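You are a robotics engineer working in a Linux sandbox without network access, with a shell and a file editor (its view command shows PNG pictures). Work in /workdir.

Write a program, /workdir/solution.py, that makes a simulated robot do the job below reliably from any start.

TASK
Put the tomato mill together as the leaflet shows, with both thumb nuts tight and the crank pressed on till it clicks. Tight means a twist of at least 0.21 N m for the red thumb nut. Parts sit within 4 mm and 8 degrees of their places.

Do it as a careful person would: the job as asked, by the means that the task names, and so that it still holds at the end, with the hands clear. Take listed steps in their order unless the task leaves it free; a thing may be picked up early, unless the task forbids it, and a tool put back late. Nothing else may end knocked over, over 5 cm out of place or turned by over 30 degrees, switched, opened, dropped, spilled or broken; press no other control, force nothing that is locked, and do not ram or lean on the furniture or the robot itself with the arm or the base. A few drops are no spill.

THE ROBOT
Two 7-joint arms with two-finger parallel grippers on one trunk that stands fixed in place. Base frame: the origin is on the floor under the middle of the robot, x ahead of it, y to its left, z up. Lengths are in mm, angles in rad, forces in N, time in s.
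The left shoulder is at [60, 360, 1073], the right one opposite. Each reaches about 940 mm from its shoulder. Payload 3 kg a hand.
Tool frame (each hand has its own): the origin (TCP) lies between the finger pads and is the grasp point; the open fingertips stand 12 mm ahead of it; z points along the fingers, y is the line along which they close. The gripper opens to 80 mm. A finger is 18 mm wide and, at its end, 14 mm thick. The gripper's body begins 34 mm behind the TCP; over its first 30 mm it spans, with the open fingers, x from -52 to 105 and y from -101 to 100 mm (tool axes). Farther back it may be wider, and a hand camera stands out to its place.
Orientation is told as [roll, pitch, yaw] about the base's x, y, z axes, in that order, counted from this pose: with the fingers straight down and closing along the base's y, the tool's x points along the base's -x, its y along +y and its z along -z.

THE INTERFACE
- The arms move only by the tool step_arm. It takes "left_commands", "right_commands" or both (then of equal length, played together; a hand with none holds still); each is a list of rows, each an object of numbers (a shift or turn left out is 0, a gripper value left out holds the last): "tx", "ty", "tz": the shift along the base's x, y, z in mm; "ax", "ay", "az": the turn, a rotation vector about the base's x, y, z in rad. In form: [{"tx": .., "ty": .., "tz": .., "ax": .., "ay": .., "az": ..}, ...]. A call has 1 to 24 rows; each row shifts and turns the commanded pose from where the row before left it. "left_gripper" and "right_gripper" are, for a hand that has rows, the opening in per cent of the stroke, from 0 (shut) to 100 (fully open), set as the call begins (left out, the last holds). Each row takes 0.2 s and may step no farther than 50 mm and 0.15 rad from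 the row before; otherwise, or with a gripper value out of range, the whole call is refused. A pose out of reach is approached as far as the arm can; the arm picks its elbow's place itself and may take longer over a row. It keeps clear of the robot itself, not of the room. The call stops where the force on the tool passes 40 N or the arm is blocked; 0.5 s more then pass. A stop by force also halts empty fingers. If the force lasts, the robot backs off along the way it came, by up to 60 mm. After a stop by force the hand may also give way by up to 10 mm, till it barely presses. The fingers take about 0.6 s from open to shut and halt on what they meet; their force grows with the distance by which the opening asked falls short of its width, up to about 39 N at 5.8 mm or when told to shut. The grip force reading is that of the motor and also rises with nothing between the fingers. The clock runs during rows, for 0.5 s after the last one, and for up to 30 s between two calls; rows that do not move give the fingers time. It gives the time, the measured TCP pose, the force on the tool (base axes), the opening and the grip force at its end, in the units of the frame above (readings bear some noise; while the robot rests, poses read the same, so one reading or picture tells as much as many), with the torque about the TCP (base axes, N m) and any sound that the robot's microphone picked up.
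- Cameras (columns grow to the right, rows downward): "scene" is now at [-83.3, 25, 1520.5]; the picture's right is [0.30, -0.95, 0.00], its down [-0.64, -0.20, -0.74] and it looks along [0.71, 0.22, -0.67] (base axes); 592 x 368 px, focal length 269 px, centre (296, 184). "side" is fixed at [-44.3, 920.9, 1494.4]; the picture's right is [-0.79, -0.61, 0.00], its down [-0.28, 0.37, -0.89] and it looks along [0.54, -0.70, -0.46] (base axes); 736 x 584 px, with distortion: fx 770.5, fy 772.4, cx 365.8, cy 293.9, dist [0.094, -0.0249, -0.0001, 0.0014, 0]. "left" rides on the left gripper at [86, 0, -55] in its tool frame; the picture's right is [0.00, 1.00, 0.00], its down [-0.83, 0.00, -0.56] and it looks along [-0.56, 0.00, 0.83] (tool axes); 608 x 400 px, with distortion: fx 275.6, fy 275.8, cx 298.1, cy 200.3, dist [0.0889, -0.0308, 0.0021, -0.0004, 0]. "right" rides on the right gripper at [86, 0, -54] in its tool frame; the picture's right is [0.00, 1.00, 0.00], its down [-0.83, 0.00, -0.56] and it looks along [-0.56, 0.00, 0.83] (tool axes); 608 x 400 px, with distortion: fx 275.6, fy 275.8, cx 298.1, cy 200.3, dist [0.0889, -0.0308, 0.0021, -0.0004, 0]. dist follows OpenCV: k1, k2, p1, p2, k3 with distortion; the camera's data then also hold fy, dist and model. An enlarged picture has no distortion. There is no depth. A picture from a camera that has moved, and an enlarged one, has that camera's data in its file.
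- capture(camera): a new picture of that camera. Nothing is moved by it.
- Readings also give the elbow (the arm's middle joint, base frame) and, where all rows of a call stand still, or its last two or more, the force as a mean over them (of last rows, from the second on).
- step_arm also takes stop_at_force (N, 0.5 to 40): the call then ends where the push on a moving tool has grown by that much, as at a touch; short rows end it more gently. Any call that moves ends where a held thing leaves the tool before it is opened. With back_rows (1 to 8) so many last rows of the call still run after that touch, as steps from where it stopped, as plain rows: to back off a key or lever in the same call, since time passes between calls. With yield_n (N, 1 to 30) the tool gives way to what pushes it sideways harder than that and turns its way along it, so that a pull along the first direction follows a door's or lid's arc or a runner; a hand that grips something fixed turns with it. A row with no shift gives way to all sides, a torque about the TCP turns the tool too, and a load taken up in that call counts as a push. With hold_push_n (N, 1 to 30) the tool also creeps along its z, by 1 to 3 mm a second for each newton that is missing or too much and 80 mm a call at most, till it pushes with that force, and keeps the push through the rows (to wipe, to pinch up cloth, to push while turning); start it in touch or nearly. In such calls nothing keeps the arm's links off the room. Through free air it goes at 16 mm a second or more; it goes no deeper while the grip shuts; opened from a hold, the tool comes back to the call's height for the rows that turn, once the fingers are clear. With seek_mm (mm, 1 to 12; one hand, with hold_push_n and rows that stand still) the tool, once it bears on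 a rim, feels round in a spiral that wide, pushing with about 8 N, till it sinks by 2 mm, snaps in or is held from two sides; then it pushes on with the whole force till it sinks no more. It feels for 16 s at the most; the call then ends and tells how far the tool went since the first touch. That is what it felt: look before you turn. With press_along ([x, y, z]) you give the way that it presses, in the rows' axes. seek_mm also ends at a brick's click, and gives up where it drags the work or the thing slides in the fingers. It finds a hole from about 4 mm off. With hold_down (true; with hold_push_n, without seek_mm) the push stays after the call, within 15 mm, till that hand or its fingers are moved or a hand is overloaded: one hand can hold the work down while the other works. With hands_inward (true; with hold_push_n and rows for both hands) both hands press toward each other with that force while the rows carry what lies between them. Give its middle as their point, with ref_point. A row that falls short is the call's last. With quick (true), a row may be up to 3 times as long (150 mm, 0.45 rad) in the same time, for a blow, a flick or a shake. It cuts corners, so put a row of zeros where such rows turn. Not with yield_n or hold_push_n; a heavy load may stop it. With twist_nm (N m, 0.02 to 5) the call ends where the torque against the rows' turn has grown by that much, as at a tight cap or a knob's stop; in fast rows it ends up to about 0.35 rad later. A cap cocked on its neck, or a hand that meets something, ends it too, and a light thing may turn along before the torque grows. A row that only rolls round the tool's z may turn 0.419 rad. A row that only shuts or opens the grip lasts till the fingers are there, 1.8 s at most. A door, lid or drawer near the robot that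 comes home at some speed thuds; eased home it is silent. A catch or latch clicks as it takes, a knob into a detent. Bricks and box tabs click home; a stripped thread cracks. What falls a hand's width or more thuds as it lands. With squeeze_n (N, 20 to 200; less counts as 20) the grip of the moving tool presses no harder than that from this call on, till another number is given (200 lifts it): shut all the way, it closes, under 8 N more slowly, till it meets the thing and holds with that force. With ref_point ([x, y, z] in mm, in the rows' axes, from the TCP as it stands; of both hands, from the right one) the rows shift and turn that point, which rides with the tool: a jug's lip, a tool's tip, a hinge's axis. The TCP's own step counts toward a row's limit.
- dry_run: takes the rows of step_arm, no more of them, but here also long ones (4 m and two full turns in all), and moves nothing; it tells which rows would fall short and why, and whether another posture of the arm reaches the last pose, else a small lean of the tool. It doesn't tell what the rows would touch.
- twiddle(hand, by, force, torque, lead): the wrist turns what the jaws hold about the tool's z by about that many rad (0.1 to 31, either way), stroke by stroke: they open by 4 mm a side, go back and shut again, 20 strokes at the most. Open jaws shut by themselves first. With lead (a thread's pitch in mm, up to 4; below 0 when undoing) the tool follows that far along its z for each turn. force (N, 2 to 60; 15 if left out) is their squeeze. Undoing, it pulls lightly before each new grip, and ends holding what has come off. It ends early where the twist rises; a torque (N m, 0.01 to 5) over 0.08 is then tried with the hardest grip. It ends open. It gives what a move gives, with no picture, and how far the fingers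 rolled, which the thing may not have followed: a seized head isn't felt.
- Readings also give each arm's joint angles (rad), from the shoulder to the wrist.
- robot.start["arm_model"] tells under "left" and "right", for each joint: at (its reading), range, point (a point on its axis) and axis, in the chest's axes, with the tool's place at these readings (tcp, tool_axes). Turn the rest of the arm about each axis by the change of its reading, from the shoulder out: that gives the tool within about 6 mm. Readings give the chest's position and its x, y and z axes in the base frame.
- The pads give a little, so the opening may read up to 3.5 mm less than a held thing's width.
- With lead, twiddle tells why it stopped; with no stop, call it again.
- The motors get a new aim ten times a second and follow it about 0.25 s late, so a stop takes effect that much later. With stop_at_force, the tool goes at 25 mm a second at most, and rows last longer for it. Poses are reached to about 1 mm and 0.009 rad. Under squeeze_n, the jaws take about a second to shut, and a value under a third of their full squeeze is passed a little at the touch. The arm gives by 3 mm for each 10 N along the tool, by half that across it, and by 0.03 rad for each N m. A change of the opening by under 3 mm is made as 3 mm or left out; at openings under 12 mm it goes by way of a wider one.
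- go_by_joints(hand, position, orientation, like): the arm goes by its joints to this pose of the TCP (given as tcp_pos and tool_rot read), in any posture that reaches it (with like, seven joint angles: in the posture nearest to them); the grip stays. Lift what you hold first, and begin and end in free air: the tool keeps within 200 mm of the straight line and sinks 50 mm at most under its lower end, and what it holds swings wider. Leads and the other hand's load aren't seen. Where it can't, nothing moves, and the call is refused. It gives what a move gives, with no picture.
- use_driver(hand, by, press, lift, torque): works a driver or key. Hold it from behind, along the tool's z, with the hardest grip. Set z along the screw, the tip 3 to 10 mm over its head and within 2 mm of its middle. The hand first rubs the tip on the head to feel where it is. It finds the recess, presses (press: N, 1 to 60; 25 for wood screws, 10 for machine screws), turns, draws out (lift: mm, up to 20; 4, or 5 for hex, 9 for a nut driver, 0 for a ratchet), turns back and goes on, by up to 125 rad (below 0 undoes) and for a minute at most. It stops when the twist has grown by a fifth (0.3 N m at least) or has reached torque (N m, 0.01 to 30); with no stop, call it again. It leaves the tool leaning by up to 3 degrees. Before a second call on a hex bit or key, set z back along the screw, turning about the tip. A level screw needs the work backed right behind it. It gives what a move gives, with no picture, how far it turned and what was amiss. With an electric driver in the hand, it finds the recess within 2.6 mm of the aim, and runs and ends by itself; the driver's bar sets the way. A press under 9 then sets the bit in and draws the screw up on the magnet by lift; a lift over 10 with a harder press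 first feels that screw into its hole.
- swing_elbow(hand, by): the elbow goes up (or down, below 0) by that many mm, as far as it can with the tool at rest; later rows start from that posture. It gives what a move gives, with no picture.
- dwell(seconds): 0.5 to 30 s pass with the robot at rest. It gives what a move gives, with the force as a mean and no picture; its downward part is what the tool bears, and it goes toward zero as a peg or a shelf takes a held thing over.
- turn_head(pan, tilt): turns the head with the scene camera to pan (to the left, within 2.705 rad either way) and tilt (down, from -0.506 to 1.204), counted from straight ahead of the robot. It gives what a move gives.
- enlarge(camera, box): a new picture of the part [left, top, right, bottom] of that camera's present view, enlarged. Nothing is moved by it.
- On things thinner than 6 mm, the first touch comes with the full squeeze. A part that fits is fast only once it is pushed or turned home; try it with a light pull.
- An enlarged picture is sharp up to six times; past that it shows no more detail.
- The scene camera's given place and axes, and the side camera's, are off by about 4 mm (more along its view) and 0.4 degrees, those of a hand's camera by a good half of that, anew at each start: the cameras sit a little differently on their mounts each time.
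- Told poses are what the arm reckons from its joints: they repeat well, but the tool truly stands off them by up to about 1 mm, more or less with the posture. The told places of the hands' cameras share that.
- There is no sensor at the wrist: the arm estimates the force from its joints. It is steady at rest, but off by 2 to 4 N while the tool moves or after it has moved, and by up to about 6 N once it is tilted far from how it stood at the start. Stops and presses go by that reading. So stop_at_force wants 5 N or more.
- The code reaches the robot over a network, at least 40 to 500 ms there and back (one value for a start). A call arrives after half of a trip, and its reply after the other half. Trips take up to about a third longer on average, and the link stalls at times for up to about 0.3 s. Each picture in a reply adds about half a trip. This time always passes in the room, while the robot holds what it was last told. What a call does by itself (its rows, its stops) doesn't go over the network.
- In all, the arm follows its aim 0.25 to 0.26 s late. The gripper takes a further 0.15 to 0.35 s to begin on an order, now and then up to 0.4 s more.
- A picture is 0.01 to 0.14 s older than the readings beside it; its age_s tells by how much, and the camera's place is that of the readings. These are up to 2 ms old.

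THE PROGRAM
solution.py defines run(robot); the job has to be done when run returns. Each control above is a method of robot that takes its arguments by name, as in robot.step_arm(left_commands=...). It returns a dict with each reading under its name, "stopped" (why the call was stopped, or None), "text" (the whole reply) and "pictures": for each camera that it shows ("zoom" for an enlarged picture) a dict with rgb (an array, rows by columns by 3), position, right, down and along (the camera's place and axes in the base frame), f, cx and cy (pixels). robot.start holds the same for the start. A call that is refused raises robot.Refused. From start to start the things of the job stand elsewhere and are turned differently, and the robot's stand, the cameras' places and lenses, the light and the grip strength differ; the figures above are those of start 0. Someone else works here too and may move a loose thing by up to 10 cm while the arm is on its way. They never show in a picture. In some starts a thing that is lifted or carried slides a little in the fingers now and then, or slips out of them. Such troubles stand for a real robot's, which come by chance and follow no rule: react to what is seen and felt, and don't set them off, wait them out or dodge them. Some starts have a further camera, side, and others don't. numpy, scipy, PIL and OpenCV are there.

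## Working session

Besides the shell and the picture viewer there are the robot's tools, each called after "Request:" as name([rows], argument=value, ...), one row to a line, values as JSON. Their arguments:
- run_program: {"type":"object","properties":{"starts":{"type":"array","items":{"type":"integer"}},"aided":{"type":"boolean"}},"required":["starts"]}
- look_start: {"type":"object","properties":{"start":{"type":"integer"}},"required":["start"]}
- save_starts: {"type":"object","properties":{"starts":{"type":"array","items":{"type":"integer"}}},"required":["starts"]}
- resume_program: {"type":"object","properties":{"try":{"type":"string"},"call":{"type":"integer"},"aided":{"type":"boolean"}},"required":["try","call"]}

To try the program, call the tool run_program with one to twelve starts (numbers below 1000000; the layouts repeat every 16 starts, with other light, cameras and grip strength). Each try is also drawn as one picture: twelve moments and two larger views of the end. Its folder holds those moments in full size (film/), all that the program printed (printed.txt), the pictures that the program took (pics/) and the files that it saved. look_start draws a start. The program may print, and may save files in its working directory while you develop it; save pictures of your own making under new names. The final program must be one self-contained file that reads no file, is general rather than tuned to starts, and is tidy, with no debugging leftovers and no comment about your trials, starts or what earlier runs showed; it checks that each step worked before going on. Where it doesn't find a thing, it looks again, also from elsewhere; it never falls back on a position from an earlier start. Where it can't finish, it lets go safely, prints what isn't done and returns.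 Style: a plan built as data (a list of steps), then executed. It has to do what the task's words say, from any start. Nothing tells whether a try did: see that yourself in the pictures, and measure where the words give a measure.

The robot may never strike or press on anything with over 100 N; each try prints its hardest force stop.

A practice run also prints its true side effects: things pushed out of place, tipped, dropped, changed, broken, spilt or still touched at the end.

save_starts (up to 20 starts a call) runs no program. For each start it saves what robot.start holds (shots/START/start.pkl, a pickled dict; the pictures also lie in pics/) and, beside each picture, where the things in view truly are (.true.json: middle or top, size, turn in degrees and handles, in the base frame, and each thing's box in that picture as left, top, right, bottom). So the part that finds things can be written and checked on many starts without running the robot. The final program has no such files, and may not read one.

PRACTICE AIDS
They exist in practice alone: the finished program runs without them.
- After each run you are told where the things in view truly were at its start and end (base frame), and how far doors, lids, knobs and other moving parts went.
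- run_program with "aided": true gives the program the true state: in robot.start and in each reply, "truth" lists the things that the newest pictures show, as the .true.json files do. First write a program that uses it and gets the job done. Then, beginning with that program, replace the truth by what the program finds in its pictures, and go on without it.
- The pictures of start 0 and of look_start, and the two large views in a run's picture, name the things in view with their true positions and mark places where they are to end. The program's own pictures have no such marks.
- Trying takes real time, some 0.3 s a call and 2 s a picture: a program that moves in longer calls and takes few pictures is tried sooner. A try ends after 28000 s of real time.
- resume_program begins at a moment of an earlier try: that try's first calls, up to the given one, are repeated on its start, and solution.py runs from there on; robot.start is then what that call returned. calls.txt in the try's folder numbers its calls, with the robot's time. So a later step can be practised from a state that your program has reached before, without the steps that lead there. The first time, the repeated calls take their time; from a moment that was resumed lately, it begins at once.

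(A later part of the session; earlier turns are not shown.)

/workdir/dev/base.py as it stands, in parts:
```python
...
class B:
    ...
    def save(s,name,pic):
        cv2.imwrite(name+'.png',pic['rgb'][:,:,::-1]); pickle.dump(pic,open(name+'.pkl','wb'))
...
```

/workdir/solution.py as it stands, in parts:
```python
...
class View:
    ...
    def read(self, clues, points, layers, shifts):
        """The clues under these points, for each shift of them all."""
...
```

View /workdir/runs/069_start496/film.png

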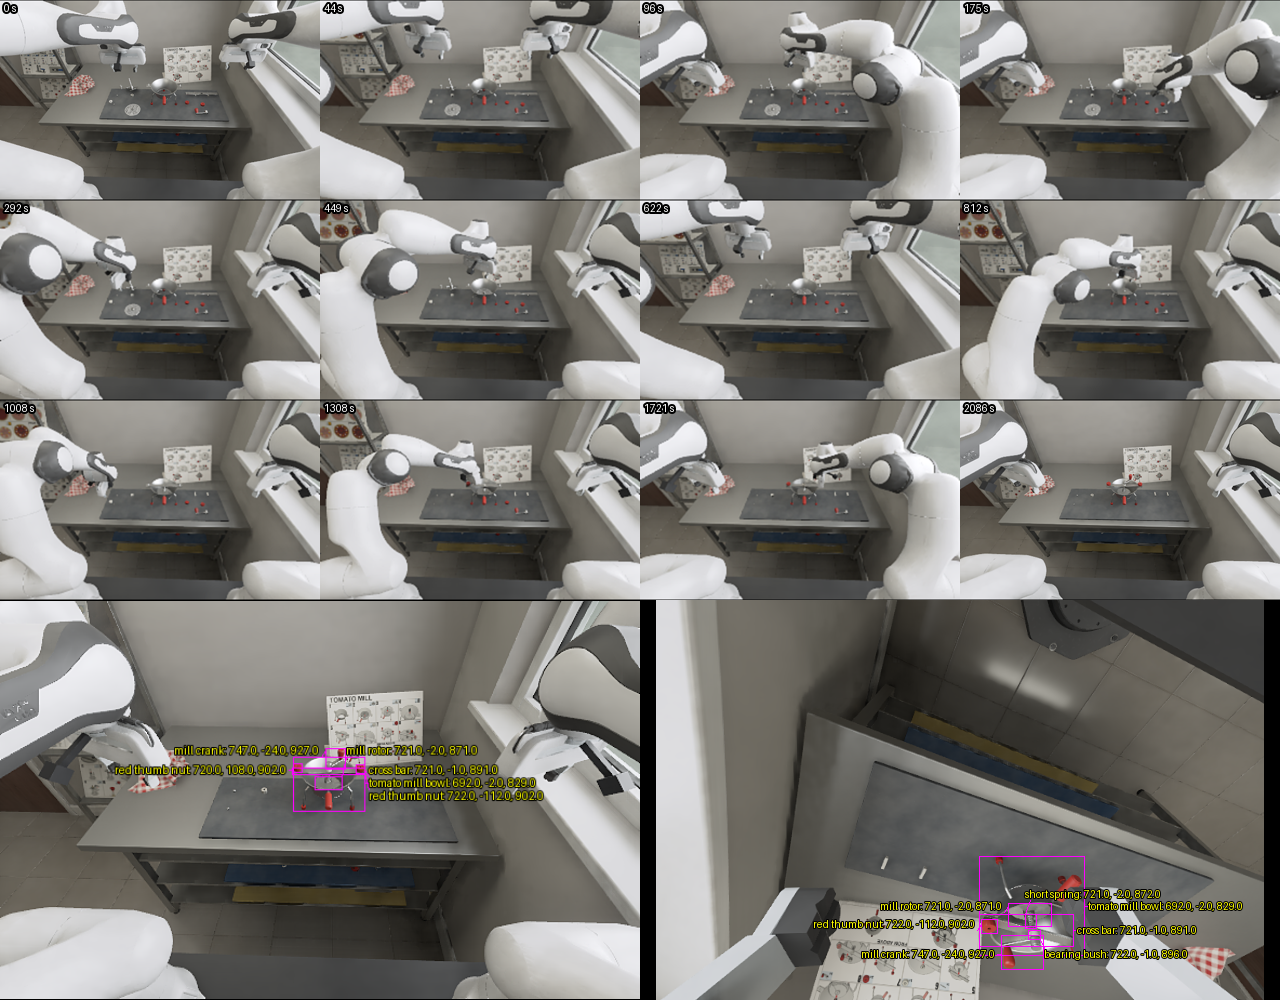

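Request:
run_program(starts=[504,505,506,507,508,509,510,511], aided=false)

```text
start 504: the program ran to its end; ended at 1432 s after 752 calls; force stops 0; side effects: none; picture: runs/070_start504/film.png
truly, at the start (base frame, mm): tomato mill bowl middle [545.0, 42.0, 829.0], turned -90.0 degrees; sieve disc middle [385.0, 275.0, 763.0], turned -27.0 degrees; mill rotor middle [694.0, 260.0, 798.0], turned 76.0 degrees; short spring middle [688.0, 369.0, 771.0], turned -14.0 degrees; cross bar middle [641.0, -257.0, 764.0], turned -90.0 degrees; bearing bush middle [391.0, 378.0, 761.0], turned 9.0 degrees; red thumb nut middle [450.0, -297.0, 762.0], turned -15.0 degrees; red thumb nut middle [531.0, -266.0, 762.0], turned -34.0 degrees; mill crank middle [430.0, -221.0, 767.0], turned -55.0 degrees; grey prep board middle [539.0, 42.0, 754.0], turned -90.0 degrees
truly, at the end (base frame, mm): tomato mill bowl middle [546.0, 41.0, 829.0], turned -90.0 degrees; sieve disc middle [574.0, 42.0, 825.0], turned 18.0 degrees; mill rotor middle [575.0, 40.0, 872.0], turned -92.0 degrees; short spring middle [575.0, 40.0, 872.0], turned -142.0 degrees; cross bar middle [575.0, 41.0, 891.0], turned -90.0 degrees; bearing bush middle [575.0, 40.0, 897.0], turned 68.0 degrees; red thumb nut middle [575.0, 151.0, 902.0], turned -111.0 degrees; red thumb nut middle [574.0, -69.0, 902.0], turned 88.0 degrees; mill crank middle [574.0, 6.0, 927.0], turned -92.0 degrees
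The mill is put together.

start 505: the program ran to its end; ended at 1596 s after 762 calls; force stops 0; side effects: none; picture: runs/070_start505/film.png
truly, at the start (base frame, mm): tomato mill bowl middle [525.0, 47.0, 829.0], turned 175.0 degrees; sieve disc middle [491.0, 307.0, 763.0], turned -168.0 degrees; mill rotor middle [697.0, 414.0, 802.0], turned -23.0 degrees; short spring middle [498.0, 411.0, 771.0], turned -64.0 degrees; cross bar middle [677.0, -271.0, 764.0], turned -90.0 degrees; bearing bush middle [688.0, 286.0, 761.0], turned -59.0 degrees; red thumb nut middle [529.0, -339.0, 762.0], turned -102.0 degrees; red thumb nut middle [468.0, -296.0, 762.0], turned 129.0 degrees; mill crank middle [536.0, -194.0, 767.0], turned -36.0 degrees; grey prep board middle [579.0, 30.0, 754.0], turned -90.0 degrees
truly, at the end (base frame, mm): tomato mill bowl middle [523.0, 46.0, 829.0], turned 175.0 degrees; sieve disc middle [521.0, 18.0, 825.0], turned -125.0 degrees; mill rotor middle [520.0, 18.0, 871.0], turned 175.0 degrees; short spring middle [522.0, 18.0, 871.0], turned -114.0 degrees; cross bar middle [522.0, 17.0, 891.0], turned 175.0 degrees; bearing bush middle [521.0, 17.0, 896.0], turned 159.0 degrees; red thumb nut middle [630.0, 7.0, 902.0], turned -108.0 degrees; red thumb nut middle [411.0, 27.0, 902.0], turned -85.0 degrees; mill crank middle [488.0, 21.0, 928.0], turned 175.0 degrees
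The mill is put together.

start 506: the program ran to its end; ended at 1585 s after 753 calls; force stops 0; side effects: none; picture: runs/070_start506/film.png
truly, at the start (base frame, mm): tomato mill bowl middle [533.0, -29.0, 829.0], turned -88.0 degrees; sieve disc middle [383.0, 347.0, 763.0], turned -74.0 degrees; mill rotor middle [699.0, 269.0, 794.0], turned -125.0 degrees; short spring middle [637.0, 369.0, 771.0], turned 59.0 degrees; cross bar middle [636.0, -326.0, 764.0], turned -88.0 degrees; bearing bush middle [635.0, 133.0, 761.0], turned -177.0 degrees; red thumb nut middle [507.0, -204.0, 762.0], turned -117.0 degrees; red thumb nut middle [554.0, -405.0, 762.0], turned -101.0 degrees; mill crank middle [475.0, -324.0, 767.0], turned 43.0 degrees; leaflet middle [848.0, -317.0, 873.0], turned -89.0 degrees
truly, at the end (base frame, mm): tomato mill bowl middle [529.0, -30.0, 829.0], turned -91.0 degrees; sieve disc middle [559.0, -30.0, 825.0], turned -32.0 degrees; mill rotor middle [559.0, -31.0, 871.0], turned -87.0 degrees; short spring middle [559.0, -29.0, 872.0], turned 62.0 degrees; cross bar middle [559.0, -31.0, 891.0], turned -91.0 degrees; bearing bush middle [559.0, -31.0, 896.0], turned -160.0 degrees; red thumb nut middle [557.0, -141.0, 902.0], turned 97.0 degrees; red thumb nut middle [560.0, 79.0, 902.0], turned 112.0 degrees; mill crank middle [561.0, -65.0, 927.0], turned -88.0 degrees
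The mill is put together.

start 507: the program ran to its end; ended at 1888 s after 937 calls; force stops 0; side effects: none; picture: runs/070_start507/film.png
truly, at the start (base frame, mm): tomato mill bowl middle [492.0, -31.0, 829.0], turned -91.0 degrees; sieve disc middle [346.0, 247.0, 763.0], turned 94.0 degrees; mill rotor middle [690.0, 355.0, 786.0], turned 85.0 degrees; short spring middle [369.0, 148.0, 771.0], turned 122.0 degrees; cross bar middle [581.0, -333.0, 764.0], turned -91.0 degrees; bearing bush middle [538.0, 385.0, 761.0], turned 175.0 degrees; red thumb nut middle [464.0, -202.0, 762.0], turned 63.0 degrees; red thumb nut middle [456.0, -295.0, 762.0], turned -14.0 degrees; mill crank middle [489.0, -404.0, 767.0], turned 155.0 degrees; leaflet middle [833.0, -260.0, 873.0], turned -93.0 degrees; grey prep board middle [486.0, -31.0, 754.0], turned -91.0 degrees
truly, at the end (base frame, mm): tomato mill bowl middle [492.0, -31.0, 829.0], turned -92.0 degrees; sieve disc middle [522.0, -31.0, 825.0], turned -152.0 degrees; mill rotor middle [522.0, -33.0, 871.0], turned -96.0 degrees; short spring middle [523.0, -31.0, 872.0], turned -158.0 degrees; cross bar middle [522.0, -33.0, 891.0], turned -92.0 degrees; bearing bush middle [523.0, -33.0, 896.0], turned -115.0 degrees; red thumb nut middle [525.0, 78.0, 902.0], turned 35.0 degrees; red thumb nut middle [517.0, -142.0, 902.0], turned -86.0 degrees; mill crank middle [520.0, -67.0, 927.0], turned -95.0 degrees
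rotor: the rotor has slipped out
rotor: the rotor has slipped out
The mill is put together.

start 508: the program ran to its end; ended at 1547 s after 849 calls; force stops 0; side effects: none; picture: runs/070_start508/film.png
truly, at the start (base frame, mm): tomato mill bowl middle [501.0, 30.0, 829.0], turned -90.0 degrees; sieve disc middle [394.0, 410.0, 763.0], turned 13.0 degrees; mill rotor middle [395.0, 275.0, 800.0], turned -108.0 degrees; short spring middle [528.0, 432.0, 771.0], turned 42.0 degrees; cross bar middle [595.0, -270.0, 764.0], turned -90.0 degrees; bearing bush middle [587.0, 199.0, 761.0], turned -36.0 degrees; red thumb nut middle [324.0, -82.0, 752.0], turned -22.0 degrees; red thumb nut middle [504.0, -334.0, 762.0], turned 8.0 degrees; mill crank middle [366.0, -275.0, 767.0], turned -177.0 degrees; leaflet middle [859.0, -231.0, 873.0], turned -101.0 degrees; grey prep board middle [495.0, 30.0, 754.0], turned -90.0 degrees
truly, at the end (base frame, mm): tomato mill bowl middle [499.0, 29.0, 829.0], turned -91.0 degrees; sieve disc middle [528.0, 29.0, 825.0], turned 8.0 degrees; mill rotor middle [527.0, 27.0, 871.0], turned -94.0 degrees; short spring middle [527.0, 28.0, 871.0], turned -57.0 degrees; cross bar middle [528.0, 29.0, 891.0], turned 89.0 degrees; bearing bush middle [527.0, 27.0, 897.0], turned -24.0 degrees; red thumb nut middle [525.0, -81.0, 902.0], turned 21.0 degrees; red thumb nut middle [530.0, 139.0, 902.0], turned -125.0 degrees; mill crank middle [524.0, -7.0, 927.0], turned -94.0 degrees
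bar: the bar has slipped out
The mill is put together.

start 509: the program ran to its end; ended at 1804 s after 1000 calls; force stops 0; side effects: none; picture: runs/070_start509/film.png
truly, at the start (base frame, mm): tomato mill bowl middle [551.0, -20.0, 829.0], turned -90.0 degrees; sieve disc middle [399.0, 282.0, 763.0], turned 63.0 degrees; mill rotor middle [710.0, 337.0, 797.0], turned -162.0 degrees; short spring middle [584.0, 390.0, 771.0], turned -141.0 degrees; cross bar middle [645.0, -320.0, 764.0], turned -90.0 degrees; bearing bush middle [344.0, 165.0, 747.0], turned -177.0 degrees; red thumb nut middle [573.0, -210.0, 762.0], turned 135.0 degrees; red thumb nut middle [387.0, -199.0, 762.0], turned -171.0 degrees; mill crank middle [466.0, -370.0, 767.0], turned -54.0 degrees; grey prep board middle [545.0, -20.0, 754.0], turned -90.0 degrees
truly, at the end (base frame, mm): tomato mill bowl middle [543.0, -9.0, 829.0], turned -97.0 degrees; sieve disc middle [572.0, -13.0, 825.0], turned 137.0 degrees; mill rotor middle [572.0, -14.0, 871.0], turned -98.0 degrees; short spring middle [573.0, -13.0, 871.0], turned 90.0 degrees; cross bar middle [572.0, -13.0, 891.0], turned -97.0 degrees; bearing bush middle [572.0, -13.0, 897.0], turned 171.0 degrees; red thumb nut middle [585.0, 96.0, 902.0], turned -163.0 degrees; red thumb nut middle [558.0, -122.0, 902.0], turned -24.0 degrees; mill crank middle [568.0, -46.0, 928.0], turned -97.0 degrees
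disc: the disc has slipped out
spring: the spring has slipped out
The mill is put together.

start 510: the program ran to its end; ended at 1462 s after 743 calls; force stops 0; side effects: none; picture: runs/070_start510/film.png
truly, at the start (base frame, mm): tomato mill bowl middle [637.0, -74.0, 829.0], turned -89.0 degrees; sieve disc middle [547.0, 149.0, 763.0], turned 3.0 degrees; mill rotor middle [682.0, 314.0, 801.0], turned -44.0 degrees; short spring middle [641.0, 83.0, 771.0], turned -139.0 degrees; cross bar middle [738.0, -372.0, 764.0], turned -89.0 degrees; bearing bush middle [506.0, 333.0, 761.0], turned 65.0 degrees; red thumb nut middle [483.0, -249.0, 762.0], turned 105.0 degrees; red thumb nut middle [662.0, -406.0, 762.0], turned 137.0 degrees; mill crank middle [667.0, -322.0, 767.0], turned 26.0 degrees; grey prep board middle [631.0, -75.0, 754.0], turned -89.0 degrees
truly, at the end (base frame, mm): tomato mill bowl middle [635.0, -76.0, 829.0], turned -89.0 degrees; sieve disc middle [665.0, -75.0, 825.0], turned -26.0 degrees; mill rotor middle [665.0, -77.0, 872.0], turned -89.0 degrees; short spring middle [665.0, -78.0, 872.0], turned -138.0 degrees; cross bar middle [664.0, -76.0, 891.0], turned -89.0 degrees; bearing bush middle [664.0, -77.0, 897.0], turned 158.0 degrees; red thumb nut middle [666.0, -185.0, 902.0], turned -165.0 degrees; red thumb nut middle [663.0, 35.0, 902.0], turned 3.0 degrees; mill crank middle [664.0, -111.0, 927.0], turned -90.0 degrees
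The mill is put together.

start 511: the program ran to its end; ended at 2013 s after 899 calls; force stops 0; side effects: none; picture: runs/070_start511/film.png
truly, at the start (base frame, mm): tomato mill bowl middle [580.0, 10.0, 829.0], turned 92.0 degrees; sieve disc middle [526.0, 323.0, 763.0], turned -96.0 degrees; mill rotor middle [743.0, 393.0, 800.0], turned 49.0 degrees; short spring middle [489.0, 433.0, 771.0], turned 30.0 degrees; cross bar middle [695.0, -270.0, 764.0], turned -90.0 degrees; bearing bush middle [390.0, 287.0, 747.0], turned -134.0 degrees; red thumb nut middle [575.0, -362.0, 762.0], turned -72.0 degrees; red thumb nut middle [577.0, -250.0, 762.0], turned -19.0 degrees; mill crank middle [505.0, -191.0, 767.0], turned 41.0 degrees; grey prep board middle [595.0, 30.0, 754.0], turned -90.0 degrees
truly, at the end (base frame, mm): tomato mill bowl middle [576.0, 9.0, 829.0], turned 91.0 degrees; sieve disc middle [547.0, 9.0, 825.0], turned -8.0 degrees; mill rotor middle [548.0, 11.0, 871.0], turned 90.0 degrees; short spring middle [549.0, 10.0, 871.0], turned -16.0 degrees; cross bar middle [547.0, 9.0, 891.0], turned -89.0 degrees; bearing bush middle [548.0, 10.0, 897.0], turned 116.0 degrees; red thumb nut middle [546.0, 118.0, 902.0], turned -123.0 degrees; red thumb nut middle [549.0, -102.0, 902.0], turned 45.0 degrees; mill crank middle [549.0, 44.0, 928.0], turned 90.0 degrees
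crank: the crank has slipped out
The mill is put together.
```

```bash
cd /workdir; cmp solution.py /tmp/final_v7.py && cmp solution.py runs/070_start511/solution.py && echo same; grep -nE "open\(|pickle|truth|imwrite|np\.save|__file__|import os|import sys" solution.py; grep -n "print(" solution.py; python3 - <<'E'
import ast,re
src=open('/workdir/solution.py').read()
t=ast.parse(src)
names=set()
for n in ast.walk(t):
    if isinstance(n,(ast.FunctionDef,ast.ClassDef)): names.add(n.name)
for n in t.body:
    if isinstance(n,ast.Assign):
        for tg in n.targets:
            for m in ast.walk(tg):
                if isinstance(m,ast.Name): names.add(m.id)
    if isinstance(n,(ast.Import,ast.ImportFrom)):
        for a in n.names: names.add((a.asname or a.name).split('.')[0])
print('unused:',[n for n in names if len(re.findall(r'\b'+n+r'\b',src))<2])
E
cat runs/069_*/printed.txt runs/070_*/printed.txt | sort | uniq -c
python3 - <<'E'
from PIL import Image, ImageDraw
import glob
fs=sorted(glob.glob('/workdir/runs/069_start*/film.png')+glob.glob('/workdir/runs/070_start*/film.png'))
W=Image.new('RGB',(4*400,4*250))
for i,f in enumerate(fs):
    last=sorted(glob.glob(f.replace('film.png','film/*.png')))[-1]
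    im=Image.open(last).convert('RGB'); w,h=im.size
    im=im.crop((int(w*.15),int(h*.15),int(w*.85),int(h*.85))).resize((400,250),Image.LANCZOS)
    ImageDraw.Draw(im).text((3,3),f.split('/')[-2],fill=(255,255,0))
    W.paste(im,(400*(i%4),250*(i//4)))
W.save('/tmp/a.png')
E
```

```text
same
1827:                    print(f'{step.name}: {setback}')
1877:        print(setback)
1882:    print('Not fitted: ' + ', '.join(step.name for step in undone) if undone else 'The mill is put together.')
unused: ['run']
     16 The mill is put together.
      3 bar: the bar has slipped out
      2 crank: the crank has slipped out
      2 disc: the disc has slipped out
      1 disc: the disc is not where it was
      4 rotor: the rotor has slipped out
      1 spring: the spring has slipped out
```

View /tmp/a.png

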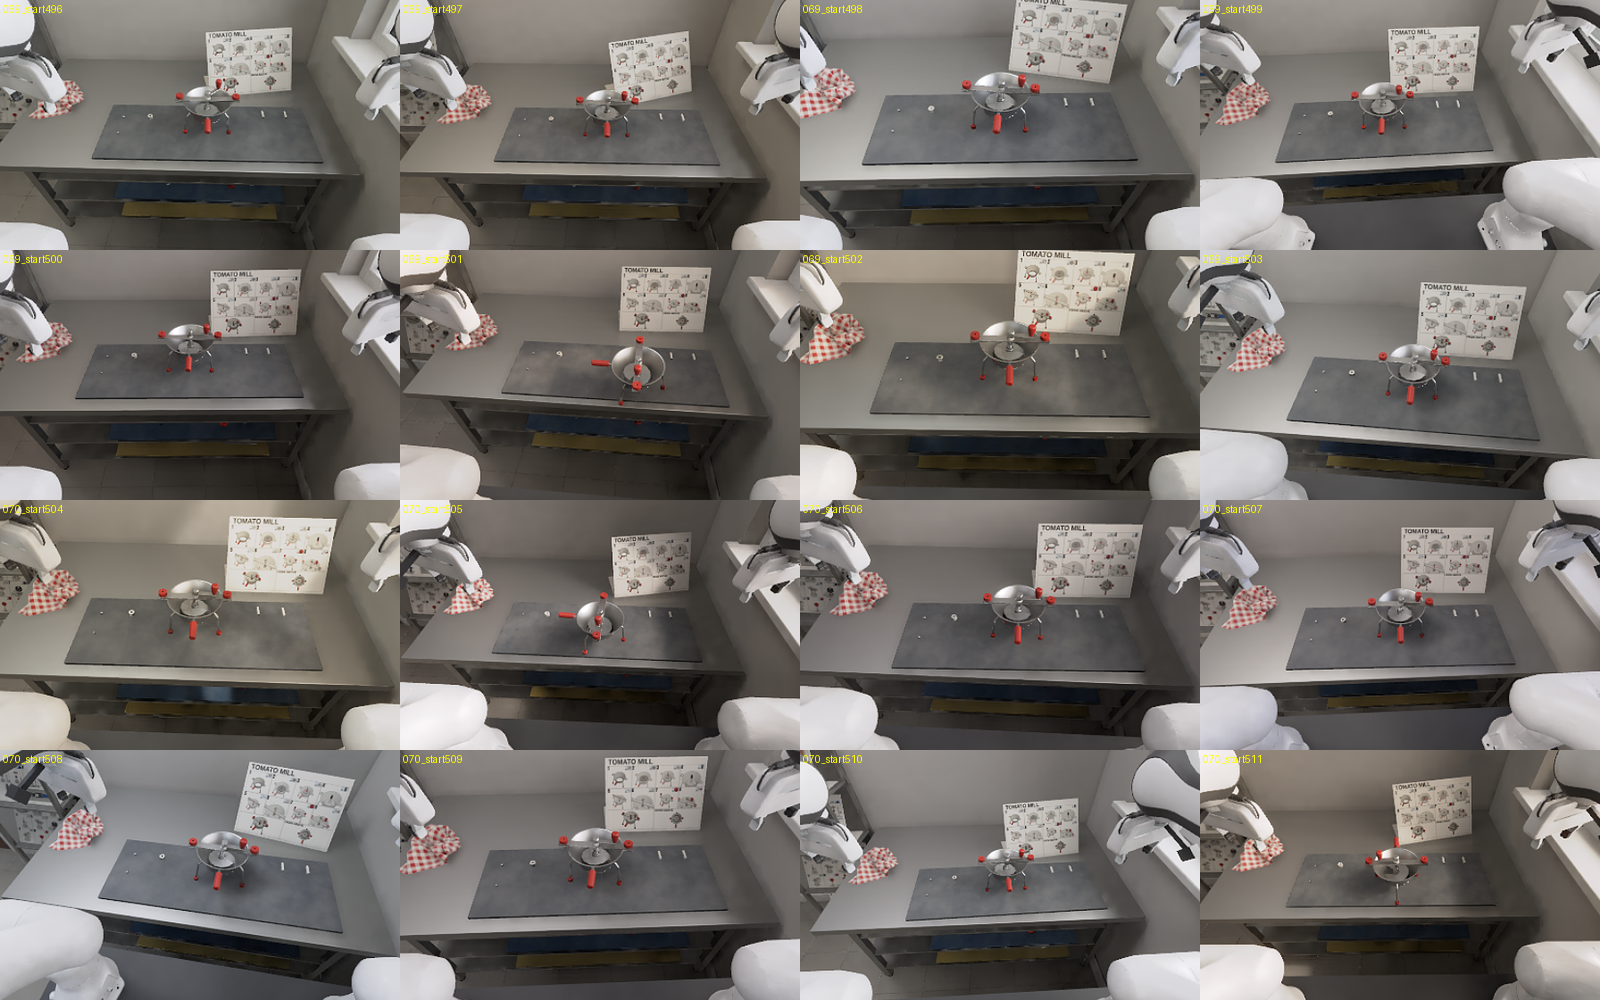

